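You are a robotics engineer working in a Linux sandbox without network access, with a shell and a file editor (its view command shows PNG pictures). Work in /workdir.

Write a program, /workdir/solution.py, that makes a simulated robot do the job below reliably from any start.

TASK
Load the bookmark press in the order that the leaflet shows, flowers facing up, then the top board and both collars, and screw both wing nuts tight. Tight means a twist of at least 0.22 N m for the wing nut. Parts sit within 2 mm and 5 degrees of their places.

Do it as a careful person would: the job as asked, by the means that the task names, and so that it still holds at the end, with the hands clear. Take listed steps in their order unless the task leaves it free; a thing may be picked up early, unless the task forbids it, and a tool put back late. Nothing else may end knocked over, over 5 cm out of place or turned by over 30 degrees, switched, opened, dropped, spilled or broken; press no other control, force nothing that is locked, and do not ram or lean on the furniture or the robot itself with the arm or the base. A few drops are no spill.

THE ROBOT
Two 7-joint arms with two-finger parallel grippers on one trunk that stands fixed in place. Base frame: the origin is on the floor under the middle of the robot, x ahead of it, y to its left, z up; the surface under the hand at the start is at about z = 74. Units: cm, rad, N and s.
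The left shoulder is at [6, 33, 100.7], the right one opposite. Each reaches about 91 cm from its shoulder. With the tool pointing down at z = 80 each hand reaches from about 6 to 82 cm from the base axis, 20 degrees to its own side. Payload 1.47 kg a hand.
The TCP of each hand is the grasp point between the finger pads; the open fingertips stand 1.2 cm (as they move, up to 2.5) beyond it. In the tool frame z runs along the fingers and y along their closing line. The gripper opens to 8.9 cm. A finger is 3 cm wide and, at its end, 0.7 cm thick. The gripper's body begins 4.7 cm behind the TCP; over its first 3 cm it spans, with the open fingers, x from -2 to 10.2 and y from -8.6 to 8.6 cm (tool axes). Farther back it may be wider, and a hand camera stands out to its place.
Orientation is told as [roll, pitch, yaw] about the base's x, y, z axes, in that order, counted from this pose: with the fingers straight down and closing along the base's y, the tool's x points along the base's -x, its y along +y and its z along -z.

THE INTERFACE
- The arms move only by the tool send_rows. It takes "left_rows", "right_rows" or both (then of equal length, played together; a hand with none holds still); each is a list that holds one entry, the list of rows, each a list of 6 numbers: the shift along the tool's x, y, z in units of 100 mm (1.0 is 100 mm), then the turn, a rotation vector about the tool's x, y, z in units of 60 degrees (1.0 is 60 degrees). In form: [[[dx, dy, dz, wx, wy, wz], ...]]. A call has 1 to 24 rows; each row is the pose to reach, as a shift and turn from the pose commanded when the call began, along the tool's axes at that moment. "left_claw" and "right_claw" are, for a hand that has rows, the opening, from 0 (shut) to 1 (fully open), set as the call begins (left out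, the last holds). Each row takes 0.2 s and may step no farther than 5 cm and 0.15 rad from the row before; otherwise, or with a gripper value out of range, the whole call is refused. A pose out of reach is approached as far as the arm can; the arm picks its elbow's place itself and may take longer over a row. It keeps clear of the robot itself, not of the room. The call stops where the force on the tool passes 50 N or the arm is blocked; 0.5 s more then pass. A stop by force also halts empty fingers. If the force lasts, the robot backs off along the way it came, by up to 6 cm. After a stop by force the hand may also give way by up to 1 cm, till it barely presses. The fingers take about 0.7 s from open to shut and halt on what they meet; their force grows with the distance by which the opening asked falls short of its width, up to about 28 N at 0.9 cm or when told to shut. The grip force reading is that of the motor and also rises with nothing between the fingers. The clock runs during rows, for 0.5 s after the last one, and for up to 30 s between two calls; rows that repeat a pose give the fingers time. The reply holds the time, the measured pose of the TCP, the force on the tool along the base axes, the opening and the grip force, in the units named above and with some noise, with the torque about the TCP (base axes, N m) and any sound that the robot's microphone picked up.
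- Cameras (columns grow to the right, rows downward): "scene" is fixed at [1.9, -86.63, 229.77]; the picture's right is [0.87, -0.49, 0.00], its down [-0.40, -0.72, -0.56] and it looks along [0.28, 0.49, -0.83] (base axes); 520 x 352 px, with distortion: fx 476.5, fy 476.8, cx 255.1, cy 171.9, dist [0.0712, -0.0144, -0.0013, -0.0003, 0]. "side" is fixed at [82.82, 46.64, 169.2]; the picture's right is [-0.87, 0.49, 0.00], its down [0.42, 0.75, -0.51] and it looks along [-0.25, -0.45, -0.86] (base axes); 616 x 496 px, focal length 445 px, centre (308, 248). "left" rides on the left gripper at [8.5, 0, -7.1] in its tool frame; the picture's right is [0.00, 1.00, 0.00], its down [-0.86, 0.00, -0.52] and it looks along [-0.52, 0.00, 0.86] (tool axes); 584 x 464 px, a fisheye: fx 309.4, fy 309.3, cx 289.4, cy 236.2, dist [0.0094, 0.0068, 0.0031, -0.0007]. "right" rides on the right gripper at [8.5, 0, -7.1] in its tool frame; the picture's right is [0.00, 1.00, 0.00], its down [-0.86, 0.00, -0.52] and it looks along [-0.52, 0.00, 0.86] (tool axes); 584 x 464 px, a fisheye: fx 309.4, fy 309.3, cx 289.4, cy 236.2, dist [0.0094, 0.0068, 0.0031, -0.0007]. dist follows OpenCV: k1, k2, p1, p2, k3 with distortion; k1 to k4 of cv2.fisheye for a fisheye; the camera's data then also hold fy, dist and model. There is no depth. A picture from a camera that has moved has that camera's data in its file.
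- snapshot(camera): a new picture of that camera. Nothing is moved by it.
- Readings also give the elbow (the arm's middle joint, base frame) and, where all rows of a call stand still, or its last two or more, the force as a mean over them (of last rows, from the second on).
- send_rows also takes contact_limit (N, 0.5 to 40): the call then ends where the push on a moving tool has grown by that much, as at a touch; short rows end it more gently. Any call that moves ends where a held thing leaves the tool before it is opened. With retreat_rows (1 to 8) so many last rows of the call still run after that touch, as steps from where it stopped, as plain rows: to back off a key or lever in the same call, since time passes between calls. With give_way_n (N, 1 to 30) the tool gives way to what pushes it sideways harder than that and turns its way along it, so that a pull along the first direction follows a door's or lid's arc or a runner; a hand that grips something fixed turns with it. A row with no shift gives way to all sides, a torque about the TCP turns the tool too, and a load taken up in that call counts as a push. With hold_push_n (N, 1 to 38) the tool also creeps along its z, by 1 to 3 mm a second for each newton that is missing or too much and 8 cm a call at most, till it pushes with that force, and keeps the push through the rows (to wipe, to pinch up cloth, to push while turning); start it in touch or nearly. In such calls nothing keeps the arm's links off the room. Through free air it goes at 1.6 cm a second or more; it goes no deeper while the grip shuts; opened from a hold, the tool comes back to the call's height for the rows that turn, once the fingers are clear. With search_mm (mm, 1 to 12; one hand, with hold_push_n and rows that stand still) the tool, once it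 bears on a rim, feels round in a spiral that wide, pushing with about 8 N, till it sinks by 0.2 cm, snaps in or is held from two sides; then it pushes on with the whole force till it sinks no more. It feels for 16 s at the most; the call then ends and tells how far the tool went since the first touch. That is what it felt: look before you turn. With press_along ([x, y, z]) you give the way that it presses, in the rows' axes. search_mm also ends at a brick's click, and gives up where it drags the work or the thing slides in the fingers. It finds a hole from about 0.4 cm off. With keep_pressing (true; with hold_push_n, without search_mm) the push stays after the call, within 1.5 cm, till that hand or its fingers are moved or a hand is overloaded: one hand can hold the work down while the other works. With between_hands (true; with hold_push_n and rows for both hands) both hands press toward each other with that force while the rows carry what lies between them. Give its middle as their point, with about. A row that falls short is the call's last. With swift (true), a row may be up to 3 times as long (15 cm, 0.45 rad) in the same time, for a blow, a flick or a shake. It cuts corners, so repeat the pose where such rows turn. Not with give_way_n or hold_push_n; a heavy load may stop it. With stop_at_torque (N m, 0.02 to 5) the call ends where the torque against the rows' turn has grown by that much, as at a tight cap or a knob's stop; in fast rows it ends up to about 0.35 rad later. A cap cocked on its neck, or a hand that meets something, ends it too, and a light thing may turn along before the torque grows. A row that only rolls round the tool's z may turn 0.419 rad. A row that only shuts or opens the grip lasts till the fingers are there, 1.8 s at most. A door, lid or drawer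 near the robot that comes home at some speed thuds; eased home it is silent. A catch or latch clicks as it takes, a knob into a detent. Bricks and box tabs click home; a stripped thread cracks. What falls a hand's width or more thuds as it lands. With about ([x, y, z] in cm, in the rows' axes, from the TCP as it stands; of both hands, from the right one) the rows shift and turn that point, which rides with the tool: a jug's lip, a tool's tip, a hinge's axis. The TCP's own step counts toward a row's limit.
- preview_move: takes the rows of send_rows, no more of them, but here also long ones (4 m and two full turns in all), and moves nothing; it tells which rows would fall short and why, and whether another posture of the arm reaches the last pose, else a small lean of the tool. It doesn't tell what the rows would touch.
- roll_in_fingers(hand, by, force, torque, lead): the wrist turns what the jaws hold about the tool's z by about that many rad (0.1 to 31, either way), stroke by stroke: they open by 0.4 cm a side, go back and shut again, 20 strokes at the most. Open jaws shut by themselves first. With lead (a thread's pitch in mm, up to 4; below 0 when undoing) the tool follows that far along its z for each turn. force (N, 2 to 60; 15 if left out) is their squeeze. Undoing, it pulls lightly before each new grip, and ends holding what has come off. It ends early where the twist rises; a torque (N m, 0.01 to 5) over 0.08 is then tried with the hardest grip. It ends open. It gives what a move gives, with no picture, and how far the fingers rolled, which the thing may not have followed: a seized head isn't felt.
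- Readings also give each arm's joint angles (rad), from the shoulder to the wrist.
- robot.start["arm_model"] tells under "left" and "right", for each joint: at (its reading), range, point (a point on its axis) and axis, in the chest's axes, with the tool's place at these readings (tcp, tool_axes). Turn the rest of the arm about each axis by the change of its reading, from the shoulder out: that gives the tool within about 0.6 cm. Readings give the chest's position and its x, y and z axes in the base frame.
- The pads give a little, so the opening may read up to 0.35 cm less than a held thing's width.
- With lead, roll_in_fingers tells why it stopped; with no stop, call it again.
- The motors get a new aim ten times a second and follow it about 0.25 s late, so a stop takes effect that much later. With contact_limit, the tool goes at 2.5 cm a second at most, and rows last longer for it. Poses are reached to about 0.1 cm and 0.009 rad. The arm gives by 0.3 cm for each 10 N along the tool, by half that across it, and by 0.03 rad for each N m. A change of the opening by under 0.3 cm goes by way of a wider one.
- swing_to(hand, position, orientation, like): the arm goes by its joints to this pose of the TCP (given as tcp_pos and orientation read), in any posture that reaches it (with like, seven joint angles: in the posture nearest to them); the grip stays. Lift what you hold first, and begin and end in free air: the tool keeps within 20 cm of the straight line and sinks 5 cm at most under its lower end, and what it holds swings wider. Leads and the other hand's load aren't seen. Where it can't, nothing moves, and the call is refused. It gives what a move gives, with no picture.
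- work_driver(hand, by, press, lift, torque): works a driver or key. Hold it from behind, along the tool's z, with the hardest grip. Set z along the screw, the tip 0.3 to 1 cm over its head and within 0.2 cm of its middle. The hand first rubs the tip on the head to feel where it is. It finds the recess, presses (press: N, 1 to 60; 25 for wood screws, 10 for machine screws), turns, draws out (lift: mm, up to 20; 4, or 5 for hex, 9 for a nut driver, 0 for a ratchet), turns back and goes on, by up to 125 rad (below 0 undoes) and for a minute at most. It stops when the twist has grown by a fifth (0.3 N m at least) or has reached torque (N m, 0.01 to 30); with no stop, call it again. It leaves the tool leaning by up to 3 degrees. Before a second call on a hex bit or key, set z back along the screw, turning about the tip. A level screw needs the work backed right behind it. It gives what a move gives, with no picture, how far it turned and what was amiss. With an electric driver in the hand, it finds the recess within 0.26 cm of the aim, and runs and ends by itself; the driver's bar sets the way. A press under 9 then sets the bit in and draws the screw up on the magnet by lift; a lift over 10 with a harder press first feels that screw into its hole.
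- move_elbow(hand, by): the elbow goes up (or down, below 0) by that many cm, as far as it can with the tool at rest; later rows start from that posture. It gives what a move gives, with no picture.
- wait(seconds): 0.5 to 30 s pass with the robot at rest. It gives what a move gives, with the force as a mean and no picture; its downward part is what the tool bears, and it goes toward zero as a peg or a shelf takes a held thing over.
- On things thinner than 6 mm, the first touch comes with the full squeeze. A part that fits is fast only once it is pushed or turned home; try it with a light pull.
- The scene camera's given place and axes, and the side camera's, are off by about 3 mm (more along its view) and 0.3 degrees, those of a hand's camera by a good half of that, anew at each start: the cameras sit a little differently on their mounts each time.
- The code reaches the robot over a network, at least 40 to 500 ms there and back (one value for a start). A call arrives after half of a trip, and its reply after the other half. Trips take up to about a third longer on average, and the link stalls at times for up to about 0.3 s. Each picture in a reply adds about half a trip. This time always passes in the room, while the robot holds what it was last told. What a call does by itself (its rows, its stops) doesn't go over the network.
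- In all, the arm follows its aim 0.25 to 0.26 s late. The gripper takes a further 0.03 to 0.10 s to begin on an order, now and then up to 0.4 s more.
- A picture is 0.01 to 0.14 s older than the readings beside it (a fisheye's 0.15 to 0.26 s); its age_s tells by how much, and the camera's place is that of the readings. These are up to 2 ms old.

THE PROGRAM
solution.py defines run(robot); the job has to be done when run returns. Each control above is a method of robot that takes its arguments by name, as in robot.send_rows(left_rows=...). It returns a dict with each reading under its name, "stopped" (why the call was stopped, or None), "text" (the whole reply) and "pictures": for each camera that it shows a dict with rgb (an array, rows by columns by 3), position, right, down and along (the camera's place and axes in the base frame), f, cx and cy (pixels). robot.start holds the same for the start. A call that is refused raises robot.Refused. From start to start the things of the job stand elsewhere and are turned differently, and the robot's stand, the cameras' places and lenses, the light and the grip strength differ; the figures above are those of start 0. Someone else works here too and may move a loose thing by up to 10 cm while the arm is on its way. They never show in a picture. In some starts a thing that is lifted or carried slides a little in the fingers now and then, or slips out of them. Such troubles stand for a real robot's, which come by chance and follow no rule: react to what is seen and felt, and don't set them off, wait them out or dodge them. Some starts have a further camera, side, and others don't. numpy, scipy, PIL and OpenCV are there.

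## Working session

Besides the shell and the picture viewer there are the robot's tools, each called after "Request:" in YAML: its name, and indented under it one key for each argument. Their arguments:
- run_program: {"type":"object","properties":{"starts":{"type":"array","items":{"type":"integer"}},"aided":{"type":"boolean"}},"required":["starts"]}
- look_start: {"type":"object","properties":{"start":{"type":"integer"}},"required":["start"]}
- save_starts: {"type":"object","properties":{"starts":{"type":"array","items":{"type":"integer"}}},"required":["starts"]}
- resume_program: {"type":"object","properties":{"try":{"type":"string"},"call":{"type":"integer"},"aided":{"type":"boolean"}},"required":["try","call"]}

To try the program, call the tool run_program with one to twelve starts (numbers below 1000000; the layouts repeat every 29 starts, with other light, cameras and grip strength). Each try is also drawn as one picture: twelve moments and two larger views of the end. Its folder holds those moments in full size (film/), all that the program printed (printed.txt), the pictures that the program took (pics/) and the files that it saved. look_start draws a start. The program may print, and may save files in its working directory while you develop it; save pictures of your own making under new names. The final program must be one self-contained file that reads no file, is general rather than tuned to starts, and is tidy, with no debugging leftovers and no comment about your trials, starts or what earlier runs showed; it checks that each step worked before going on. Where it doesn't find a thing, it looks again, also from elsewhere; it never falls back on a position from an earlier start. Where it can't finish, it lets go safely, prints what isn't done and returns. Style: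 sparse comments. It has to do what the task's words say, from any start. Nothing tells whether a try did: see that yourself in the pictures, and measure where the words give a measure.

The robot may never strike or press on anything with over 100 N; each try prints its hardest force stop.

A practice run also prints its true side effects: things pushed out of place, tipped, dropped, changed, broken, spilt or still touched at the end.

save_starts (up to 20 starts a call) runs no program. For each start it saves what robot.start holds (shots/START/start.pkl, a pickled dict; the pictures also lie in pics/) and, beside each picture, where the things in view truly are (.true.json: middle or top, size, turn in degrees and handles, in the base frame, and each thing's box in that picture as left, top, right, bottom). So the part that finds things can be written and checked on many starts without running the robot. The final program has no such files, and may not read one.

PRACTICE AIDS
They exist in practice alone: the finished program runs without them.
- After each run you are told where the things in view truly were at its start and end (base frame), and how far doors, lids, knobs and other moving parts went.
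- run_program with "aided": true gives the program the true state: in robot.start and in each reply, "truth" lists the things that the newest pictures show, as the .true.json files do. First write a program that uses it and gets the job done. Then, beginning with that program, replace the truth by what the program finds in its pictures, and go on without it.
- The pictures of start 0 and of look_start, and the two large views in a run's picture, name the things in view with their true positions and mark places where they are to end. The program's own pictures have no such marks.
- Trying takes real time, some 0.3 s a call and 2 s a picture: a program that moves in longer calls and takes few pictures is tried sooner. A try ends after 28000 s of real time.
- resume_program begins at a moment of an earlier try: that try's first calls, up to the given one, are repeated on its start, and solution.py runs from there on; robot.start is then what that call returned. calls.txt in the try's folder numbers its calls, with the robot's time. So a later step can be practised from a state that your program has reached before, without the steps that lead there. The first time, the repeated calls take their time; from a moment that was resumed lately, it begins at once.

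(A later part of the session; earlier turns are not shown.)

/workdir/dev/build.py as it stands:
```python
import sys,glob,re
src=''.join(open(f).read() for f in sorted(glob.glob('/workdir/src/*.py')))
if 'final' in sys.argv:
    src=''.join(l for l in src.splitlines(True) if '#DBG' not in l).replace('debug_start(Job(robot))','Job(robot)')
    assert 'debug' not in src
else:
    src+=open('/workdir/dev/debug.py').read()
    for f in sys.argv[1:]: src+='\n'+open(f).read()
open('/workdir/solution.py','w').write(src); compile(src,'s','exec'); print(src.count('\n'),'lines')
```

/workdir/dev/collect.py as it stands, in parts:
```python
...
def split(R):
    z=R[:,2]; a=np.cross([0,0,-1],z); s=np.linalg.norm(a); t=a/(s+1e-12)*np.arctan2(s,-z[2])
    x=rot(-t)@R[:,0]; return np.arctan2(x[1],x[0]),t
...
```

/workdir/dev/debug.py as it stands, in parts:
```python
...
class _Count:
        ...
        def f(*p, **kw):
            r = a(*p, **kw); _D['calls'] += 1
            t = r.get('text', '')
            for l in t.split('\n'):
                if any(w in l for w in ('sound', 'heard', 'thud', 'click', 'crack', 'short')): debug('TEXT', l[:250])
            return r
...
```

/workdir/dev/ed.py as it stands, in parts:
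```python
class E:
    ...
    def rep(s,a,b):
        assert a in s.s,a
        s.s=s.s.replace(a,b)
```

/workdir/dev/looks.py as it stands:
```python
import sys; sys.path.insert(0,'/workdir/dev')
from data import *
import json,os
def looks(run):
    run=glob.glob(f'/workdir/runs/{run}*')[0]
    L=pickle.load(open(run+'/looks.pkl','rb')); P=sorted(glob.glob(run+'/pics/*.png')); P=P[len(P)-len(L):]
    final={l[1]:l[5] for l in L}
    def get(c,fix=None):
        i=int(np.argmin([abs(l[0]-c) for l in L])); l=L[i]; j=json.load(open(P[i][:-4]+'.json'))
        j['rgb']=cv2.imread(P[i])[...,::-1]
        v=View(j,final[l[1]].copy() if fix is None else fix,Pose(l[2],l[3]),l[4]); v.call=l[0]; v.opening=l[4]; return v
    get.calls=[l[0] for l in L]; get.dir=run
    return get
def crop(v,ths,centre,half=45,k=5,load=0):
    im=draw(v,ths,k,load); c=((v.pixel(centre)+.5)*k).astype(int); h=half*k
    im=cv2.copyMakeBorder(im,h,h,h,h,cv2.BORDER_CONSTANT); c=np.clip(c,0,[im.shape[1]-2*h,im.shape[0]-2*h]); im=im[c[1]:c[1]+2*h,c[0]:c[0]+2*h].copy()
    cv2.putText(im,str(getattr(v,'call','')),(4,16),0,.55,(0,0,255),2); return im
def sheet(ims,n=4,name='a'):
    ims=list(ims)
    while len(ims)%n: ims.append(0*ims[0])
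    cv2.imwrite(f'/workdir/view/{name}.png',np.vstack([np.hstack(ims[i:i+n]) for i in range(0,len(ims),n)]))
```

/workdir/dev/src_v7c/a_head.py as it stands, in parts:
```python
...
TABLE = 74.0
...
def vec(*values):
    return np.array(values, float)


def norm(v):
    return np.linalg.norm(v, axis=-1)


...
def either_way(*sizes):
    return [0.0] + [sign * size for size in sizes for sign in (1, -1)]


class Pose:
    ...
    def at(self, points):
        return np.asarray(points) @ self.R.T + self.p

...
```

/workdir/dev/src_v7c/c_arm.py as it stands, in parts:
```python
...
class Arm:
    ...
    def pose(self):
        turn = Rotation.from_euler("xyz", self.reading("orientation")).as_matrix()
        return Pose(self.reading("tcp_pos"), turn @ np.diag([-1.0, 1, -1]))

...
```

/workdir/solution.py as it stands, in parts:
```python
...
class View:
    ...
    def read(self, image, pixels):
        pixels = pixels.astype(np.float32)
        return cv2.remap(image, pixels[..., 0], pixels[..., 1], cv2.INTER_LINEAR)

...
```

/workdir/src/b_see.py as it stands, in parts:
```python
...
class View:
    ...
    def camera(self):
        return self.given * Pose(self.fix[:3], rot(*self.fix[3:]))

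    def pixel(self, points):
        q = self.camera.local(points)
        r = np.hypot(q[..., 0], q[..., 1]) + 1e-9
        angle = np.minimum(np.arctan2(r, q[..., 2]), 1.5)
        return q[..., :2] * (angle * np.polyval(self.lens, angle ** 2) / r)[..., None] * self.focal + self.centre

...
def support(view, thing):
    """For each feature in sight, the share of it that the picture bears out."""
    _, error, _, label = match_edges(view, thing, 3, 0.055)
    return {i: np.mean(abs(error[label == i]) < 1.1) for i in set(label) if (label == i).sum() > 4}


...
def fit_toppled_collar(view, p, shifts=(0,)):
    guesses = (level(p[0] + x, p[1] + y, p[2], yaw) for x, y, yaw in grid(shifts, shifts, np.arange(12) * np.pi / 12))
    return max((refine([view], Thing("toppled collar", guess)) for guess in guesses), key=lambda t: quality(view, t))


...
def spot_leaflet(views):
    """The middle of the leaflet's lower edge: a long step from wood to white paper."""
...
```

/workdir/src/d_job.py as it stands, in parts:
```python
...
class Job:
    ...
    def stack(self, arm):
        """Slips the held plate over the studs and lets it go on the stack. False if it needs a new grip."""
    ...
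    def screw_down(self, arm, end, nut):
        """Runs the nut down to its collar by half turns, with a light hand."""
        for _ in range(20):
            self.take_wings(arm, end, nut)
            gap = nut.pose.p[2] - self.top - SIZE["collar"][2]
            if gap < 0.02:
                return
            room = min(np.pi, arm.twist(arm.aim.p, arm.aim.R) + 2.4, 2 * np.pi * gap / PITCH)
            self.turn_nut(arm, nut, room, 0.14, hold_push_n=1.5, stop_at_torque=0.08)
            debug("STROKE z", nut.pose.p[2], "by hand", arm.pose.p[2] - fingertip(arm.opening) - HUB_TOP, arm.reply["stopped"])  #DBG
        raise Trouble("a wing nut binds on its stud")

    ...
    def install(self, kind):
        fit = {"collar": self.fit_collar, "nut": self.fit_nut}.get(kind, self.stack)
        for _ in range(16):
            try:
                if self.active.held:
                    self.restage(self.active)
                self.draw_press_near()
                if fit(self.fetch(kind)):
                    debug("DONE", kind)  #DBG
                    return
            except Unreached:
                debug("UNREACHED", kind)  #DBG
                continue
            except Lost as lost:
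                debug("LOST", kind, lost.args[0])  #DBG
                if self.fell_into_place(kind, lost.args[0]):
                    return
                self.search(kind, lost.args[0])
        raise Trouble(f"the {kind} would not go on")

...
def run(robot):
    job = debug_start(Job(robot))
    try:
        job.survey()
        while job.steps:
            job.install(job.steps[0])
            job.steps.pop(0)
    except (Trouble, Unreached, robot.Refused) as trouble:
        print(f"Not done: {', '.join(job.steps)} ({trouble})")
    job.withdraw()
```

```bash
cd /workdir && cat > /tmp/t3.py <<'EOF'
import sys,time; sys.path.insert(0,'/workdir/dev')
from looks import *
g=looks('027_start471'); ims=[]
for c,P in ((311,(57.167,5.439)),(440,(71.614,-2.61)),(452,(71.437,-2.824)),(464,(71.39,-2.858)),(476,(71.403,-2.85)),(292,(59.3,3.4)),(324,(41.9,12.2)),(417,(62.9,1.3))):
    v=g(c); t=time.time(); f=fit_toppled_collar(v,vec(*P,TABLE),either_way(.5)); print(c,f.pose.p,f.pose.yaw,support(v,f),time.time()-t)
    ims.append(crop(v,[f],f.pose.p,40,4))
sheet(ims,4)
EOF
python /tmp/t3.py
```

```text
311 [57.63  5.86 74.  ] 1.5158277499807928 {np.int64(0): np.float64(0.4375), np.int64(1): np.float64(0.625), np.int64(2): np.float64(0.4)} 0.43277931213378906
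440 [71.81 -2.9  74.  ] -0.015517677555396273 {np.int64(0): np.float64(0.0)} 0.41686439514160156
452 [72.02 -2.29 74.  ] 1.322898888371492 {np.int64(0): np.float64(0.8125), np.int64(1): np.float64(0.5625), np.int64(2): np.float64(0.9)} 0.42424464225769043
464 [72.  -2.3 74. ] 1.2807355786551715 {np.int64(0): np.float64(0.9375), np.int64(1): np.float64(0.5625), np.int64(2): np.float64(0.9)} 0.4234189987182617
476 [71.99 -2.32 74.  ] 1.2647163206870884 {np.int64(0): np.float64(1.0), np.int64(1): np.float64(0.5625), np.int64(2): np.float64(0.9)} 0.41660070419311523
292 [59.2   3.98 74.  ] 2.717503068475686 {np.int64(0): np.float64(0.1875), np.int64(1): np.float64(0.0625), np.int64(2): np.float64(0.5)} 0.42772865295410156
324 [42.26 13.69 74.  ] -0.7573125864905712 {np.int64(0): np.float64(0.0), np.int64(1): np.float64(0.0), np.int64(2): np.float64(0.0)} 0.4256632328033447
417 [62.9  1.3 74. ] 0.0 {} 0.42331671714782715
```

View /workdir/view/a.png

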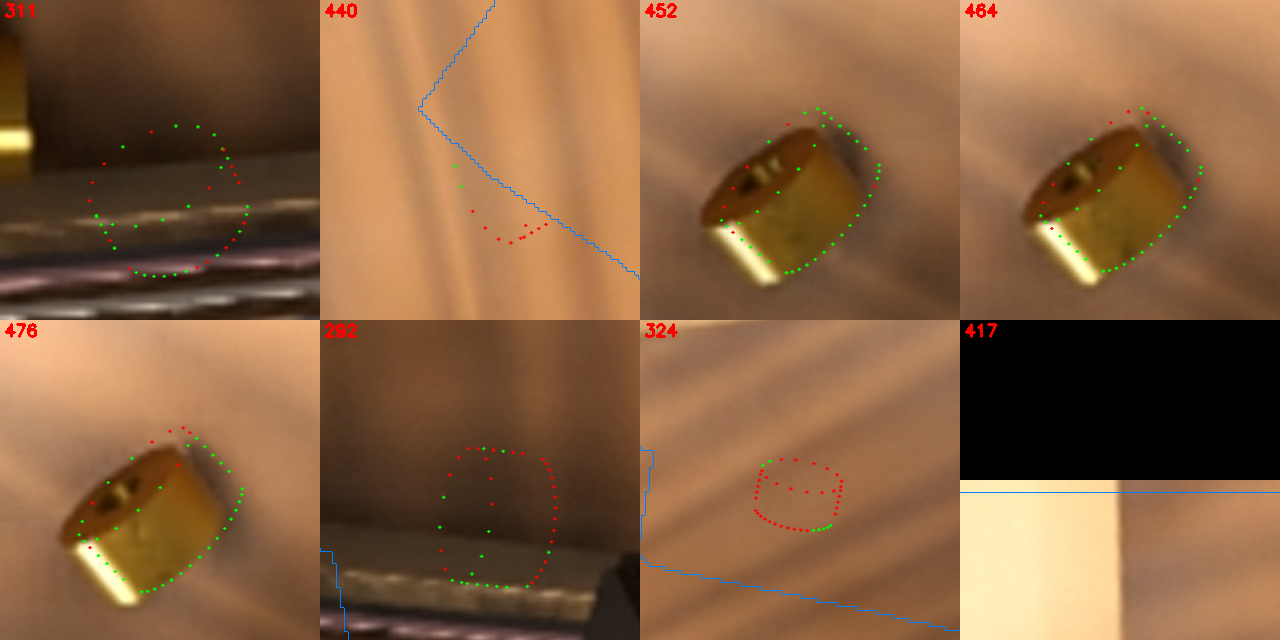

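```bash
cd /workdir && sed -i 's/        for _ in range(16):\n            try/X/' src/d_job.py && python - <<'EOF'
import sys; sys.path.insert(0,'/workdir/dev')
from ed import E
with E('src/d_job.py') as e:
    e.rep('        for _ in range(16):\n            try:','        for _ in range(20):\n            try:')
EOF
python dev/build.py
```

```text
2019 lines
```

Request:
run_program:
  starts: [480,481,482,483,484,485,486,487,488,489,490,491]

```text
start 480: the program ran to its end; ended at 1050 s after 509 calls; force stops 0; side effects: none; picture: runs/028_start480/film.png
truly, at the start (base frame, cm): press base middle [43.9, 1.4, 77.6], turned -24.0 degrees; felt pad middle [59.5, 22.5, 75.4], turned -102.0 degrees; pink blotter middle [54.6, -26.6, 75.3], turned -82.0 degrees; corrugated card middle [43.5, 25.9, 75.4], turned -102.0 degrees; white blotter middle [51.5, 24.2, 75.3], turned -102.0 degrees; corrugated card middle [62.7, -25.5, 75.4], turned -82.0 degrees; blue blotter middle [46.5, -27.7, 75.3], turned -82.0 degrees; felt pad middle [70.9, -24.4, 75.4], turned -82.0 degrees; top board middle [81.0, 32.4, 74.6], turned 138.0 degrees; brass collar middle [76.3, 14.0, 74.5], turned -36.0 degrees; brass collar middle [66.9, -5.0, 74.5], turned -143.0 degrees; wing nut middle [50.9, -9.5, 75.0], turned 56.0 degrees; wing nut middle [59.1, -0.2, 75.0], turned 173.0 degrees; layer rest middle [55.5, 23.3, 74.6], turned -102.0 degrees; layer rest middle [58.7, -26.1, 74.6], turned -82.0 degrees
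truly, at the end (base frame, cm): press base middle [44.1, 1.9, 77.6], turned -28.0 degrees; felt pad middle [44.0, 1.9, 78.0], turned 153.0 degrees; pink blotter middle [44.1, 1.9, 76.2], turned -28.0 degrees; corrugated card middle [44.1, 2.0, 77.3], turned 152.0 degrees; white blotter middle [44.1, 2.1, 76.9], turned 152.0 degrees; corrugated card middle [44.1, 1.9, 76.6], turned -28.0 degrees; blue blotter middle [44.0, 1.9, 77.6], turned -27.0 degrees; felt pad middle [44.1, 1.9, 75.8], turned -28.0 degrees; top board middle [44.1, 2.0, 78.9], turned 152.0 degrees; brass collar middle [51.9, -2.3, 80.0], turned -63.0 degrees; brass collar middle [36.4, 5.9, 80.0], turned -125.0 degrees; wing nut middle [51.9, -2.2, 81.5], turned 151.0 degrees; wing nut middle [36.3, 6.0, 81.5], turned 146.0 degrees

start 481: the program ran to its end; ended at 1329 s after 634 calls; force stops 0; side effects: none; picture: runs/028_start481/film.png
truly, at the start (base frame, cm): press base middle [65.8, 6.8, 77.6], turned -43.0 degrees; felt pad middle [57.8, 30.4, 75.4], turned -100.0 degrees; pink blotter middle [57.3, -21.0, 75.3], turned -92.0 degrees; corrugated card middle [41.7, 33.3, 75.4], turned -100.0 degrees; white blotter middle [49.8, 31.8, 75.3], turned -100.0 degrees; corrugated card middle [65.5, -21.2, 75.4], turned -92.0 degrees; blue blotter middle [49.1, -20.7, 75.3], turned -92.0 degrees; felt pad middle [73.7, -21.4, 75.4], turned -92.0 degrees; top board middle [65.9, 28.9, 75.8], turned -100.0 degrees; brass collar middle [34.9, 3.0, 74.5], turned 172.0 degrees; brass collar middle [64.6, -6.2, 74.5], turned -148.0 degrees; wing nut middle [39.8, 14.9, 75.0], turned -168.0 degrees; wing nut middle [50.1, 10.1, 75.0], turned 26.0 degrees; layer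 rest middle [53.8, 31.1, 74.6], turned -100.0 degrees; layer rest middle [61.4, -21.1, 74.6], turned -92.0 degrees
truly, at the end (base frame, cm): press base middle [60.8, 9.0, 77.6], turned -49.0 degrees; felt pad middle [60.8, 9.0, 75.8], turned 131.0 degrees; pink blotter middle [60.8, 9.0, 76.2], turned 131.0 degrees; corrugated card middle [60.8, 9.0, 77.3], turned 131.0 degrees; white blotter middle [60.7, 8.9, 76.9], turned 131.0 degrees; corrugated card middle [60.7, 9.1, 76.6], turned 131.0 degrees; blue blotter middle [60.7, 9.0, 77.6], turned -49.0 degrees; felt pad middle [60.8, 9.0, 78.0], turned 131.0 degrees; top board middle [60.8, 9.1, 78.9], turned 130.0 degrees; brass collar middle [55.1, 15.7, 80.0], turned -172.0 degrees; brass collar middle [66.5, 2.4, 80.0], turned -99.0 degrees; wing nut middle [66.5, 2.3, 81.5], turned 2.0 degrees; wing nut middle [55.0, 15.7, 81.5], turned -178.0 degrees; layer rest middle [53.8, 31.1, 74.6], turned -100.0 degrees

start 482: the program ran to its end; ended at 921 s after 506 calls; force stops 0; side effects: none; picture: runs/028_start482/film.png
truly, at the start (base frame, cm): press base middle [50.0, -0.5, 77.6], turned 10.0 degrees; felt pad middle [61.2, 27.8, 75.4], turned -80.0 degrees; pink blotter middle [46.4, -30.7, 75.3], turned -81.0 degrees; corrugated card middle [45.0, 25.0, 75.4], turned -80.0 degrees; white blotter middle [53.1, 26.4, 75.3], turned -80.0 degrees; corrugated card middle [54.5, -29.4, 75.4], turned -81.0 degrees; blue blotter middle [38.3, -31.9, 75.3], turned -81.0 degrees; felt pad middle [62.6, -28.2, 75.4], turned -81.0 degrees; top board middle [82.0, 36.0, 74.9], turned 38.0 degrees; brass collar middle [72.1, 12.4, 74.5], turned -137.0 degrees; brass collar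 middle [69.0, -3.2, 74.5], turned 36.0 degrees; wing nut middle [53.4, 11.1, 75.0], turned -23.0 degrees; wing nut middle [70.8, -13.5, 75.0], turned 122.0 degrees; layer rest middle [50.4, -30.0, 74.6], turned -81.0 degrees; layer rest middle [57.1, 27.1, 74.6], turned -80.0 degrees
truly, at the end (base frame, cm): press base middle [48.5, -1.2, 77.6], turned 10.0 degrees; felt pad middle [48.3, -1.3, 78.0], turned 10.0 degrees; pink blotter middle [48.3, -1.2, 76.2], turned 10.0 degrees; corrugated card middle [48.3, -1.3, 77.3], turned 10.0 degrees; white blotter middle [48.3, -1.3, 76.9], turned 10.0 degrees; corrugated card middle [48.3, -1.3, 76.6], turned 10.0 degrees; blue blotter middle [48.3, -1.3, 77.6], turned 10.0 degrees; felt pad middle [48.3, -1.2, 75.8], turned 10.0 degrees; top board middle [48.4, -1.2, 78.9], turned 9.0 degrees; brass collar middle [39.8, -2.7, 80.0], turned -166.0 degrees; brass collar middle [57.1, 0.2, 80.0], turned 36.0 degrees; wing nut middle [57.1, 0.3, 81.5], turned -23.0 degrees; wing nut middle [39.8, -2.7, 81.5], turned -124.0 degrees; layer rest middle [50.4, -30.0, 74.6], turned -81.0 degrees; layer rest middle [57.1, 27.1, 74.6], turned -80.0 degrees

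start 483: the program ran to its end; ended at 1048 s after 548 calls; force stops 0; side effects: none; picture: runs/028_start483/film.png
truly, at the start (base frame, cm): press base middle [44.7, -8.2, 77.6], turned -13.0 degrees; felt pad middle [65.8, 30.7, 75.4], turned -88.0 degrees; pink blotter middle [60.7, -27.0, 75.3], turned -76.0 degrees; corrugated card middle [49.4, 30.2, 75.4], turned -88.0 degrees; white blotter middle [57.6, 30.5, 75.3], turned -88.0 degrees; corrugated card middle [68.7, -25.1, 75.4], turned -76.0 degrees; blue blotter middle [52.8, -29.0, 75.3], turned -76.0 degrees; felt pad middle [76.7, -23.2, 75.4], turned -76.0 degrees; top board middle [75.4, 40.0, 75.6], turned -96.0 degrees; brass collar middle [45.7, 3.3, 74.5], turned -179.0 degrees; brass collar middle [60.0, 9.2, 74.5], turned 134.0 degrees; wing nut middle [78.9, -6.1, 75.0], turned 29.0 degrees; wing nut middle [89.5, -25.5, 75.0], turned 115.0 degrees; layer rest middle [64.7, -26.1, 74.6], turned -76.0 degrees; layer rest middle [61.7, 30.6, 74.6], turned -88.0 degrees
truly, at the end (base frame, cm): press base middle [42.7, -8.2, 77.6], turned -14.0 degrees; felt pad middle [42.6, -8.3, 75.8], turned -13.0 degrees; pink blotter middle [42.6, -8.2, 76.2], turned -13.0 degrees; corrugated card middle [42.6, -8.2, 77.3], turned -13.0 degrees; white blotter middle [42.7, -8.2, 76.9], turned -13.0 degrees; corrugated card middle [42.6, -8.1, 76.6], turned -13.0 degrees; blue blotter middle [42.6, -8.2, 77.6], turned -13.0 degrees; felt pad middle [42.7, -8.2, 78.0], turned -14.0 degrees; top board middle [42.6, -8.2, 78.9], turned 166.0 degrees; brass collar middle [51.1, -10.2, 80.0], turned 169.0 degrees; brass collar middle [34.2, -6.1, 80.0], turned 105.0 degrees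; wing nut middle [34.1, -6.1, 81.5], turned 69.0 degrees; wing nut middle [51.2, -10.3, 81.5], turned -143.0 degrees

start 484: the program ran to its end; ended at 926 s after 511 calls; force stops 0; side effects: none; picture: runs/028_start484/film.png
truly, at the start (base frame, cm): press base middle [55.1, -4.6, 77.6], turned -91.0 degrees; felt pad middle [63.6, 25.2, 75.4], turned -81.0 degrees; pink blotter middle [47.2, -34.1, 75.3], turned -102.0 degrees; corrugated card middle [47.4, 22.7, 75.4], turned -81.0 degrees; white blotter middle [55.5, 23.9, 75.3], turned -81.0 degrees; corrugated card middle [55.2, -35.9, 75.4], turned -102.0 degrees; blue blotter middle [39.2, -32.4, 75.3], turned -102.0 degrees; felt pad middle [63.2, -37.6, 75.4], turned -102.0 degrees; top board middle [75.3, 30.0, 75.8], turned -86.0 degrees; brass collar middle [65.0, 3.0, 74.5], turned -159.0 degrees; brass collar middle [62.5, 7.1, 74.5], turned 79.0 degrees; wing nut middle [47.7, 2.8, 75.0], turned -114.0 degrees; wing nut middle [74.9, 11.8, 75.0], turned 99.0 degrees; layer rest middle [51.2, -35.0, 74.6], turned -102.0 degrees; layer rest middle [59.6, 24.5, 74.6], turned -81.0 degrees
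truly, at the end (base frame, cm): press base middle [54.7, -4.7, 77.6], turned -93.0 degrees; felt pad middle [54.6, -4.7, 78.0], turned -93.0 degrees; pink blotter middle [54.7, -4.8, 76.2], turned -93.0 degrees; corrugated card middle [54.7, -4.8, 77.3], turned -94.0 degrees; white blotter middle [54.7, -4.8, 76.9], turned -93.0 degrees; corrugated card middle [54.8, -4.7, 76.6], turned -93.0 degrees; blue blotter middle [54.8, -4.8, 77.6], turned -93.0 degrees; felt pad middle [54.8, -4.8, 75.8], turned -93.0 degrees; top board middle [54.8, -4.7, 78.9], turned -93.0 degrees; brass collar middle [55.2, 4.1, 80.0], turned -162.0 degrees; brass collar middle [54.4, -13.6, 80.0], turned 67.0 degrees; wing nut middle [55.1, 4.1, 81.5], turned -26.0 degrees; wing nut middle [54.3, -13.5, 81.5], turned 142.0 degrees; layer rest middle [51.2, -35.0, 74.6], turned -102.0 degrees

start 485: the program ran to its end; ended at 1004 s after 546 calls; force stops 0; side effects: none; picture: runs/028_start485/film.png
truly, at the start (base frame, cm): press base middle [52.5, 10.2, 77.6], turned -4.0 degrees; felt pad middle [65.0, 32.4, 75.4], turned -96.0 degrees; pink blotter middle [48.1, -27.2, 75.3], turned -93.0 degrees; corrugated card middle [48.7, 34.1, 75.4], turned -96.0 degrees; white blotter middle [56.9, 33.2, 75.3], turned -96.0 degrees; corrugated card middle [56.3, -27.6, 75.4], turned -93.0 degrees; blue blotter middle [39.9, -26.8, 75.3], turned -93.0 degrees; felt pad middle [64.5, -28.0, 75.4], turned -93.0 degrees; top board middle [80.3, 38.1, 75.5], turned 173.0 degrees; brass collar middle [69.6, -3.2, 74.5], turned 141.0 degrees; brass collar middle [46.2, -9.0, 74.5], turned -100.0 degrees; wing nut middle [36.1, 9.7, 75.0], turned 151.0 degrees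; wing nut middle [43.5, 2.0, 75.0], turned 22.0 degrees; layer rest middle [60.9, 32.8, 74.6], turned -96.0 degrees; layer rest middle [52.2, -27.4, 74.6], turned -93.0 degrees
truly, at the end (base frame, cm): press base middle [52.9, 11.1, 77.6], turned -11.0 degrees; felt pad middle [52.9, 11.1, 78.0], turned 169.0 degrees; pink blotter middle [52.9, 11.2, 76.2], turned 169.0 degrees; corrugated card middle [52.9, 11.2, 77.3], turned 169.0 degrees; white blotter middle [52.9, 11.2, 76.9], turned 169.0 degrees; corrugated card middle [52.8, 11.1, 76.6], turned 169.0 degrees; blue blotter middle [52.9, 11.2, 77.6], turned 169.0 degrees; felt pad middle [52.8, 11.2, 75.8], turned 169.0 degrees; top board middle [53.0, 11.1, 78.9], turned 169.0 degrees; brass collar middle [61.6, 9.5, 80.0], turned 146.0 degrees; brass collar middle [44.3, 12.9, 80.0], turned -95.0 degrees; wing nut middle [61.5, 9.5, 81.5], turned 50.0 degrees; wing nut middle [44.2, 12.8, 81.5], turned 57.0 degrees; layer rest middle [52.2, -27.4, 74.6], turned -93.0 degrees

start 486: the program ran to its end; ended at 1226 s after 643 calls; force stops 0; side effects: none; picture: runs/028_start486/film.png
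truly, at the start (base frame, cm): press base middle [67.8, 8.5, 77.6], turned -94.0 degrees; felt pad middle [68.9, 37.9, 75.4], turned -99.0 degrees; pink blotter middle [66.0, -16.7, 75.3], turned -97.0 degrees; corrugated card middle [52.7, 40.5, 75.4], turned -99.0 degrees; white blotter middle [60.8, 39.2, 75.3], turned -99.0 degrees; corrugated card middle [74.2, -17.7, 75.4], turned -97.0 degrees; blue blotter middle [57.9, -15.8, 75.3], turned -97.0 degrees; felt pad middle [82.3, -18.6, 75.4], turned -97.0 degrees; top board middle [90.2, 45.4, 74.6], turned -96.0 degrees; brass collar middle [59.5, 17.5, 74.5], turned 89.0 degrees; brass collar middle [49.2, 13.3, 74.5], turned -20.0 degrees; wing nut middle [82.6, 10.2, 75.0], turned 108.0 degrees; wing nut middle [46.6, -1.3, 75.0], turned -148.0 degrees; layer rest middle [70.1, -17.2, 74.6], turned -97.0 degrees; layer rest middle [64.9, 38.6, 74.6], turned -99.0 degrees
truly, at the end (base frame, cm): press base middle [67.3, 7.6, 77.6], turned -96.0 degrees; felt pad middle [67.4, 7.6, 75.8], turned 83.0 degrees; pink blotter middle [67.4, 7.6, 76.2], turned -96.0 degrees; corrugated card middle [67.4, 7.6, 76.6], turned 84.0 degrees; white blotter middle [67.4, 7.6, 76.9], turned 84.0 degrees; corrugated card middle [67.5, 7.7, 77.3], turned -96.0 degrees; blue blotter middle [67.3, 7.6, 77.6], turned -96.0 degrees; felt pad middle [67.4, 7.6, 78.0], turned -96.0 degrees; top board middle [67.4, 7.6, 78.9], turned 84.0 degrees; brass collar middle [68.4, 16.3, 80.0], turned 115.0 degrees; brass collar middle [66.4, -1.2, 80.0], turned -22.0 degrees; wing nut middle [66.3, -1.1, 81.5], turned -6.0 degrees; wing nut middle [68.3, 16.4, 81.5], turned -172.0 degrees

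start 487: the program ran to its end; ended at 956 s after 531 calls; force stops 0; side effects: none; picture: runs/028_start487/film.png
truly, at the start (base frame, cm): press base middle [46.1, 0.5, 77.6], turned -173.0 degrees; felt pad middle [64.4, 26.2, 75.4], turned -82.0 degrees; pink blotter middle [54.9, -29.9, 75.3], turned -86.0 degrees; corrugated card middle [48.1, 23.8, 75.4], turned -82.0 degrees; white blotter middle [56.2, 25.0, 75.3], turned -82.0 degrees; corrugated card middle [63.0, -29.3, 75.4], turned -86.0 degrees; blue blotter middle [46.7, -30.5, 75.3], turned -86.0 degrees; felt pad middle [71.2, -28.7, 75.4], turned -86.0 degrees; top board middle [82.3, 25.1, 74.9], turned -178.0 degrees; brass collar middle [69.9, 3.8, 74.5], turned 46.0 degrees; brass collar middle [54.4, -16.3, 74.5], turned 173.0 degrees; wing nut middle [61.0, -12.1, 75.0], turned -109.0 degrees; wing nut middle [42.8, -8.2, 75.0], turned 156.0 degrees; layer rest middle [58.9, -29.6, 74.6], turned -86.0 degrees; layer rest middle [60.3, 25.6, 74.6], turned -82.0 degrees
truly, at the end (base frame, cm): press base middle [46.6, 1.1, 77.6], turned 179.0 degrees; felt pad middle [46.7, 1.0, 78.0], turned -1.0 degrees; pink blotter middle [46.6, 1.0, 76.2], turned -1.0 degrees; corrugated card middle [46.7, 1.1, 77.3], turned -1.0 degrees; white blotter middle [46.7, 0.9, 76.9], turned -1.0 degrees; corrugated card middle [46.7, 1.1, 76.6], turned -1.0 degrees; blue blotter middle [46.7, 1.1, 77.6], turned -1.0 degrees; felt pad middle [46.6, 1.0, 75.8], turned -1.0 degrees; top board middle [46.7, 1.2, 78.9], turned 179.0 degrees; brass collar middle [55.4, 0.9, 80.0], turned 30.0 degrees; brass collar middle [37.8, 1.3, 80.0], turned 160.0 degrees; wing nut middle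 [37.8, 1.2, 81.5], turned -97.0 degrees; wing nut middle [55.4, 0.9, 81.5], turned 131.0 degrees

start 488: the program ran to its end; ended at 925 s after 493 calls; force stops 0; side effects: none; picture: runs/028_start488/film.png
truly, at the start (base frame, cm): press base middle [51.0, 2.6, 77.6], turned 180.0 degrees; felt pad middle [66.6, 21.9, 75.4], turned -96.0 degrees; pink blotter middle [51.5, -38.9, 75.3], turned -77.0 degrees; corrugated card middle [50.3, 23.8, 75.4], turned -96.0 degrees; white blotter middle [58.4, 22.9, 75.3], turned -96.0 degrees; corrugated card middle [59.5, -37.0, 75.4], turned -77.0 degrees; blue blotter middle [43.5, -40.7, 75.3], turned -77.0 degrees; felt pad middle [67.5, -35.2, 75.4], turned -77.0 degrees; top board middle [74.7, 21.0, 75.8], turned -96.0 degrees; brass collar middle [68.3, -1.4, 74.5], turned -36.0 degrees; brass collar middle [62.2, -7.9, 74.5], turned 72.0 degrees; wing nut middle [57.1, -7.1, 75.0], turned -152.0 degrees; wing nut middle [49.1, -16.4, 75.0], turned -115.0 degrees; layer rest middle [62.5, 22.4, 74.6], turned -96.0 degrees; layer rest middle [55.5, -37.9, 74.6], turned -77.0 degrees
truly, at the end (base frame, cm): press base middle [48.8, 3.0, 77.6], turned 178.0 degrees; felt pad middle [48.8, 3.0, 78.0], turned -2.0 degrees; pink blotter middle [48.7, 3.0, 76.2], turned -2.0 degrees; corrugated card middle [48.7, 3.0, 77.3], turned -2.0 degrees; white blotter middle [48.8, 3.0, 76.9], turned -2.0 degrees; corrugated card middle [48.8, 3.0, 76.6], turned -2.0 degrees; blue blotter middle [48.8, 3.0, 77.6], turned -2.0 degrees; felt pad middle [48.7, 3.0, 75.8], turned -2.0 degrees; top board middle [48.8, 3.0, 78.9], turned -2.0 degrees; brass collar middle [57.5, 2.7, 80.0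], turned -37.0 degrees; brass collar middle [40.0, 3.2, 80.0], turned 63.0 degrees; wing nut middle [40.0, 3.3, 81.5], turned 150.0 degrees; wing nut middle [57.6, 2.7, 81.5], turned -140.0 degrees; layer rest middle [55.5, -37.9, 74.6], turned -77.0 degrees

start 489: the program ran to its end; ended at 944 s after 508 calls; force stops 0; side effects: none; picture: runs/028_start489/film.png
truly, at the start (base frame, cm): press base middle [58.6, -1.6, 77.6], turned -95.0 degrees; felt pad middle [61.8, 22.5, 75.4], turned -107.0 degrees; pink blotter middle [56.7, -34.1, 75.3], turned -98.0 degrees; corrugated card middle [46.1, 27.4, 75.4], turned -107.0 degrees; white blotter middle [54.0, 25.0, 75.3], turned -107.0 degrees; corrugated card middle [64.8, -35.2, 75.4], turned -98.0 degrees; blue blotter middle [48.6, -32.9, 75.3], turned -98.0 degrees; felt pad middle [73.0, -36.4, 75.4], turned -98.0 degrees; top board middle [69.6, 20.1, 75.8], turned -107.0 degrees; brass collar middle [41.8, 2.0, 74.5], turned 112.0 degrees; brass collar middle [65.5, -19.0, 74.5], turned 12.0 degrees; wing nut middle [71.2, -8.4, 75.0], turned 33.0 degrees; wing nut middle [44.2, -6.4, 75.0], turned 96.0 degrees; layer rest middle [57.9, 23.7, 74.6], turned -107.0 degrees; layer rest middle [60.8, -34.7, 74.6], turned -98.0 degrees
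truly, at the end (base frame, cm): press base middle [58.9, -3.4, 77.6], turned -101.0 degrees; felt pad middle [59.0, -3.4, 78.0], turned 79.0 degrees; pink blotter middle [58.8, -3.4, 76.2], turned -101.0 degrees; corrugated card middle [58.9, -3.5, 77.3], turned 79.0 degrees; white blotter middle [58.9, -3.5, 76.9], turned 79.0 degrees; corrugated card middle [58.8, -3.5, 76.6], turned -101.0 degrees; blue blotter middle [58.9, -3.4, 77.6], turned -101.0 degrees; felt pad middle [58.8, -3.5, 75.8], turned -102.0 degrees; top board middle [59.0, -3.4, 78.9], turned 79.0 degrees; brass collar middle [60.6, 5.2, 80.0], turned 128.0 degrees; brass collar middle [57.2, -12.0, 80.0], turned 13.0 degrees; wing nut middle [60.6, 5.2, 81.5], turned 34.0 degrees; wing nut middle [57.1, -12.1, 81.5], turned 25.0 degrees

start 490: the program ran to its end; ended at 1154 s after 580 calls; force stops 0; side effects: none; picture: runs/028_start490/film.png
truly, at the start (base frame, cm): press base middle [54.4, 18.6, 77.6], turned 179.0 degrees; felt pad middle [69.2, 38.6, 75.4], turned -98.0 degrees; pink blotter middle [51.5, -4.2, 75.3], turned -105.0 degrees; corrugated card middle [52.9, 40.9, 75.4], turned -98.0 degrees; white blotter middle [61.0, 39.8, 75.3], turned -98.0 degrees; corrugated card middle [59.4, -6.4, 75.4], turned -105.0 degrees; blue blotter middle [43.6, -2.0, 75.3], turned -105.0 degrees; felt pad middle [67.3, -8.6, 75.4], turned -105.0 degrees; top board middle [86.2, 32.0, 74.6], turned 46.0 degrees; brass collar middle [74.3, 21.0, 74.5], turned 47.0 degrees; brass collar middle [61.5, 25.5, 74.5], turned -139.0 degrees; wing nut middle [80.2, 3.8, 75.0], turned 150.0 degrees; wing nut middle [63.7, 12.5, 75.0], turned -167.0 degrees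; layer rest middle [65.1, 39.2, 74.6], turned -98.0 degrees; layer rest middle [55.4, -5.3, 74.6], turned -105.0 degrees
truly, at the end (base frame, cm): press base middle [53.7, 18.4, 77.6], turned 173.0 degrees; felt pad middle [53.8, 18.4, 78.0], turned 174.0 degrees; pink blotter middle [53.8, 18.4, 76.2], turned 174.0 degrees; corrugated card middle [53.8, 18.4, 77.3], turned 174.0 degrees; white blotter middle [53.8, 18.3, 76.9], turned 174.0 degrees; corrugated card middle [53.8, 18.5, 76.6], turned 173.0 degrees; blue blotter middle [53.8, 18.4, 77.6], turned -6.0 degrees; felt pad middle [53.7, 18.4, 75.8], turned 174.0 degrees; top board middle [53.8, 18.4, 78.9], turned -6.0 degrees; brass collar middle [62.5, 17.3, 80.0], turned 47.0 degrees; brass collar middle [45.0, 19.4, 80.0], turned 150.0 degrees; wing nut middle [62.5, 17.4, 81.5], turned 166.0 degrees; wing nut middle [45.0, 19.4, 81.5], turned 168.0 degrees

start 491: the program ran to its end; ended at 1283 s after 648 calls; force stops 0; side effects: none; picture: runs/028_start491/film.png
truly, at the start (base frame, cm): press base middle [60.5, 1.3, 77.6], turned 83.0 degrees; felt pad middle [58.6, 33.2, 75.4], turned -85.0 degrees; pink blotter middle [46.1, -29.1, 75.3], turned -106.0 degrees; corrugated card middle [42.3, 31.6, 75.4], turned -85.0 degrees; white blotter middle [50.5, 32.4, 75.3], turned -85.0 degrees; corrugated card middle [53.9, -31.4, 75.4], turned -106.0 degrees; blue blotter middle [38.2, -26.8, 75.3], turned -106.0 degrees; felt pad middle [61.8, -33.6, 75.4], turned -106.0 degrees; top board middle [66.8, 34.0, 75.8], turned -85.0 degrees; brass collar middle [39.1, -7.2, 74.5], turned 129.0 degrees; brass collar middle [55.7, 18.9, 74.5], turned 167.0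 degrees; wing nut middle [47.2, 0.5, 75.0], turned 141.0 degrees; wing nut middle [73.0, -10.3, 75.0], turned 173.0 degrees; layer rest middle [50.0, -30.2, 74.6], turned -106.0 degrees; layer rest middle [54.6, 32.8, 74.6], turned -85.0 degrees
truly, at the end (base frame, cm): press base middle [59.2, 1.7, 77.6], turned 80.0 degrees; felt pad middle [59.2, 1.7, 78.0], turned -100.0 degrees; pink blotter middle [59.2, 1.8, 76.2], turned -100.0 degrees; corrugated card middle [59.1, 1.7, 77.3], turned -100.0 degrees; white blotter middle [59.1, 1.8, 76.9], turned -100.0 degrees; corrugated card middle [59.1, 1.7, 76.6], turned -100.0 degrees; blue blotter middle [59.1, 1.7, 77.6], turned -100.0 degrees; felt pad middle [59.0, 1.7, 75.8], turned -100.0 degrees; top board middle [59.1, 1.7, 78.9], turned -100.0 degrees; brass collar middle [60.6, 10.3, 80.0], turned 147.0 degrees; brass collar middle [57.6, -6.9, 80.0], turned 177.0 degrees; wing nut middle [57.6, -6.9, 81.5], turned 31.0 degrees; wing nut middle [60.7, 10.4, 81.5], turned -138.0 degrees; layer rest middle [50.0, -30.2, 74.6], turned -106.0 degrees; layer rest middle [54.6, 32.8, 74.6], turned -85.0 degrees
```

```bash
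cd /workdir; for d in runs/028_*; do echo "== $d: lost $(grep -c LOST $d/log.txt) caught $(grep -c caught $d/log.txt) unreached $(grep -c UNREACH $d/log.txt) $(cat $d/printed.txt | head -3)"; grep -B1 "base before" $d/log.txt | grep -o "TIGHT [0-9]* [0-9.]*" | tr '\n' ' '; grep "TIGHT" $d/log.txt | awk '{print $3,$4}' | tr '\n' ';' | cut -c1-300; echo; grep "LOST\|\] draw " $d/log.txt | cut -c1-170; done; grep "base before\|base after" runs/028_start481/log.txt
```

```text
== runs/028_start480: lost 0 caught 0 unreached 0 
2 0.030;3 0.010;4 0.040;5 -0.020;6 0.030;7 0.040;8 0.020;9 0.030;10 0.070;11 0.000;12 0.050;13 0.050;14 0.070;15 0.080;16 0.220;17 0.320;18 0.340;19 0.440;2 0.000;3 0.030;4 0.010;5 0.060;6 0.040;7 0.060;8 0.030;9 0.070;10 0.050;11 0.060;12 0.030;13 0.030;14 0.080;15 0.100;16 0.220;17 0.260;18 0.320;

== runs/028_start481: lost 6 caught 0 unreached 0 
2 0.090;3 0.010;4 0.040;5 0.050;6 0.080;7 0.060;8 0.020;9 0.040;10 0.050;11 0.020;12 0.030;13 0.040;14 0.180;15 0.220;16 0.220;17 0.320;18 0.350;19 0.410;2 0.030;3 0.050;4 0.010;5 0.010;6 0.020;7 -0.010;8 0.010;9 0.050;10 0.020;11 0.010;12 0.060;13 0.040;14 0.110;15 0.140;16 0.200;17 0.180;18 0.230;

[31] draw [65.751  6.869 73.996] 2.395 [62.056  8.4   73.996] 2.395 right 0.300 [-0.037 -0.     2.458]
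[108] LOST white [54.499 22.657 83.519]
[177] LOST felt [ 72.852 -19.378  83.664]
[236] LOST collar [49.984 14.885 82.281]
[278] LOST collar [59.08   0.037 73.999]
[296] LOST collar [59. -3. 74.]
[474] LOST nut [58.828  7.207 82.28 ]
== runs/028_start482: lost 0 caught 0 unreached 0 
2 -0.010;3 0.030;4 0.020;5 0.030;6 0.030;7 0.040;8 0.060;9 0.040;10 0.030;11 0.050;12 0.050;13 0.060;14 0.110;15 0.120;16 0.130;17 0.150;18 0.250;19 0.310;20 0.380;21 0.440;2 0.030;3 0.020;4 0.000;5 0.010;6 0.020;7 0.050;8 0.020;9 0.030;10 0.010;11 0.040;12 0.040;13 0.030;14 0.080;15 0.100;16 0.210;

== runs/028_start483: lost 0 caught 0 unreached 0 
2 0.020;3 0.030;4 0.010;5 0.030;6 -0.020;7 0.010;8 0.000;9 0.010;10 0.020;11 0.030;12 0.020;13 0.080;14 0.160;15 0.200;16 0.250;17 0.300;18 0.350;19 0.380;2 0.020;3 0.040;4 0.060;5 0.030;6 -0.010;7 0.030;8 0.010;9 0.010;10 0.020;11 0.030;12 -0.050;13 0.040;14 0.050;15 0.160;16 0.240;17 0.150;18 0.27

== runs/028_start484: lost 0 caught 0 unreached 0 
2 0.020;3 0.050;4 0.030;5 0.010;6 0.040;7 0.060;8 0.010;9 0.000;10 0.040;11 -0.020;12 0.040;13 0.060;14 0.070;15 0.080;16 0.230;17 0.210;18 0.250;19 0.340;20 0.360;21 0.470;2 0.040;3 0.040;4 0.010;5 0.030;6 0.070;7 0.040;8 0.010;9 0.020;10 0.060;11 0.030;12 0.020;13 0.040;14 0.040;15 0.040;16 0.140;

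== runs/028_start485: lost 0 caught 2 unreached 0 
2 0.010;3 0.050;4 0.040;5 -0.020;6 0.040;7 0.010;8 0.020;9 0.020;10 0.020;11 0.020;12 0.020;13 0.050;14 0.100;15 0.080;16 0.160;17 0.230;18 0.310;19 0.370;20 0.440;2 0.030;3 0.070;4 0.090;5 0.120;6 0.070;7 0.100;8 0.100;9 0.100;10 0.090;11 0.070;12 0.080;13 0.080;14 0.100;15 0.100;16 0.170;17 0.170;

== runs/028_start486: lost 3 caught 0 unreached 0 
2 0.040;3 0.020;4 0.040;5 0.040;6 0.010;7 0.060;8 0.030;9 0.030;10 0.040;11 0.000;12 0.040;13 0.040;14 0.150;15 0.190;16 0.210;17 0.260;18 0.310;19 0.350;20 0.440;2 0.050;3 0.040;4 0.010;5 0.010;6 0.020;7 0.020;8 0.050;9 0.010;10 0.010;11 0.040;12 0.020;13 0.030;14 0.110;15 0.090;16 0.260;17 0.300;1

[83] LOST card [61.154 22.535 83.69 ]
[236] LOST board [85.789 53.436 74.   ]
[324] LOST nut [59.904 17.307 82.205]
== runs/028_start487: lost 0 caught 1 unreached 0 
2 0.030;3 0.060;4 0.020;5 0.020;6 0.010;7 0.010;8 0.050;9 0.020;10 0.050;11 0.040;12 0.010;13 0.010;14 0.040;15 0.010;16 0.030;17 0.060;18 0.110;19 0.140;20 0.160;21 0.200;22 0.250;23 0.320;24 0.360;25 0.480;2 -0.010;3 0.050;4 0.040;5 0.040;6 0.040;7 0.010;8 0.050;9 -0.010;10 0.020;11 0.030;12 0.020

== runs/028_start488: lost 0 caught 0 unreached 0 
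2 0.050;3 0.020;4 0.010;5 0.030;6 0.030;7 0.070;8 0.060;9 0.040;10 0.000;11 0.090;12 0.040;13 0.050;14 0.090;15 0.100;16 0.230;17 0.310;18 0.330;19 0.410;2 -0.010;3 0.030;4 0.030;5 0.040;6 0.050;7 0.050;8 -0.040;9 0.040;10 0.040;11 0.080;12 0.000;13 0.050;14 0.070;15 0.080;16 0.190;17 0.260;18 0.290

== runs/028_start489: lost 0 caught 0 unreached 0 
2 0.060;3 0.040;4 0.040;5 0.020;6 0.010;7 0.070;8 0.000;9 0.030;10 0.030;11 0.070;12 0.010;13 0.070;14 0.080;15 0.090;16 0.210;17 0.250;18 0.330;19 0.320;20 0.440;2 0.020;3 0.060;4 0.000;5 0.020;6 0.050;7 0.020;8 0.040;9 0.050;10 0.020;11 0.010;12 0.030;13 0.000;14 0.080;15 0.050;16 0.150;17 0.220;1

== runs/028_start490: lost 2 caught 0 unreached 0 
2 0.000;3 0.000;4 0.050;5 0.060;6 0.020;7 -0.020;8 0.030;9 0.010;10 0.030;11 0.010;12 0.030;13 0.060;14 0.110;15 0.190;16 0.190;17 0.130;18 0.180;19 0.280;20 0.350;21 0.430;2 0.010;3 0.040;4 0.050;5 0.040;6 0.030;7 0.020;8 0.040;9 0.070;10 0.040;11 0.030;12 0.040;13 0.010;14 0.070;15 0.120;16 0.090;

[158] LOST board [86.258 31.951 74.192]
[179] LOST board [90.05 31.29 74.  ]
== runs/028_start491: lost 1 caught 0 unreached 0 
2 0.030;3 0.020;4 0.010;5 0.020;6 0.030;7 0.010;8 0.000;9 0.000;10 0.060;11 0.050;12 0.060;13 0.030;14 0.080;15 0.160;16 0.200;17 0.230;18 0.220;19 0.290;20 0.370;21 0.400;2 0.000;3 0.020;4 0.040;5 0.030;6 -0.030;7 -0.020;8 0.030;9 0.040;10 0.010;11 0.020;12 0.040;13 0.030;14 0.090;15 0.180;16 0.160

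[230] LOST collar [59.495 -7.41  81.299]
[460] base before [61.491  8.916 73.997] 137.542
[462] base after [61.464  8.876 73.999] 136.219
[625] base before [60.177  8.435 73.999] 136.219
[631] base after [60.75   9.153 74.   ] 130.050
```

```bash
cd /workdir && python dev/build.py final && awk 'length>120{print FILENAME": "FNR": "length}' solution.py; python - <<'EOF'
import ast,re,collections
s=open('/workdir/solution.py').read(); t=ast.parse(s)
words=collections.Counter(re.findall(r'[A-Za-z_]\w*',s))
for n in ast.walk(t):
    if isinstance(n,(ast.FunctionDef,ast.ClassDef)) and words[n.name]<2: print('unused def',n.name)
    if isinstance(n,ast.FunctionDef):
        st={x.id for x in ast.walk(n) if isinstance(x,ast.Name) and isinstance(x.ctx,ast.Store)}|{a.arg for a in n.args.args}
        ld={x.id for x in ast.walk(n) if isinstance(x,ast.Name) and isinstance(x.ctx,ast.Load)}
        u=st-ld-{'_','self'}
        if u: print('unused var',n.name,u)
for n in t.body:
    if isinstance(n,ast.Assign):
        for x in ast.walk(n.targets[0]):
            if isinstance(x,ast.Name) and words[x.id]<2: print('unused const',x.id)
import builtins
defined=set(dir(builtins))|{x.id for x in ast.walk(t) if isinstance(x,ast.Name) and isinstance(x.ctx,ast.Store)}|{n.name for n in ast.walk(t) if isinstance(n,(ast.FunctionDef,ast.ClassDef))}|{a.arg for a in ast.walk(t) if isinstance(a,ast.arg)}|{'np','cv2','itertools','functools','contextlib','Rotation','lost','trouble'}
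print('undefined',{x.id for x in ast.walk(t) if isinstance(x,ast.Name)}-defined)
EOF
grep -n "#" solution.py; grep -n "print(" solution.py
```

```text
1927 lines
unused var calibrate {'fix'}
unused def __mul__
undefined set()
166:# ---------------------------------------------------------------- seeing
318:# How far a part may be off its guessed pose, along and about its own axes.
622:# A wing's outline, and the pitch and roll of a nut that stands, lies on its side or rests on its wings.
736:# ---------------------------------------------------------------- moving
739:GIVE, SPLAY = 0.05, 0.027  # cm per N of downward push: up, and away from the shoulder
1016:# ---------------------------------------------------------------- the job
1029:    # ---- the table and what is on it
1222:    # ---- getting about
1264:    # ---- choosing a grip
1324:    # ---- taking and putting down
1487:        if thing.pose.tilt > 0.3:  # down a slope the fingertips would only slip
1596:    # ---- the press
1673:    # ---- plates
1726:    # ---- collars and nuts
1879:    # ---- all of it
1926:        print(f"Not done: {', '.join(job.steps)} ({trouble})")
```

```bash
cd /workdir && python - <<'EOF'
import sys; sys.path.insert(0,'/workdir/dev')
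from ed import E
with E('src/d_job.py') as e:
    e.rep('except (Trouble, Unreached, robot.Refused) as trouble','except (Trouble, Lost, Unreached, robot.Refused) as trouble')
EOF
cat > /tmp/t4.py <<'EOF'
import sys,time; sys.path.insert(0,'/workdir/dev')
from looks import *
ims=[]
for d in sorted(glob.glob('/workdir/runs/028_*')):
    g=looks(d.split('/')[-1]); V=[g(c) for c in g.calls[:14]]
    L=spot_leaflet([V[i] for i in (0,1,2,3,7,8,9,10)])
    u,w=np.meshgrid(np.linspace(21,-21,420),np.linspace(1,0,297))
    P=L.at(np.stack([13.4*w,u,26.5*w],-1))
    v=max(V,key=lambda v:v.read(v.free,v.pixel(P)).mean()-0.004*norm(v.camera.p-L.p))
    im=v.read(v.rgb,v.pixel(P))[...,::-1].clip(0,255).astype(np.uint8).copy(); cv2.putText(im,d[-3:],(4,290),0,.55,(0,0,255),2); ims.append(im)
sheet(ims,4)
EOF
python /tmp/t4.py
```

```text
(no output)
```

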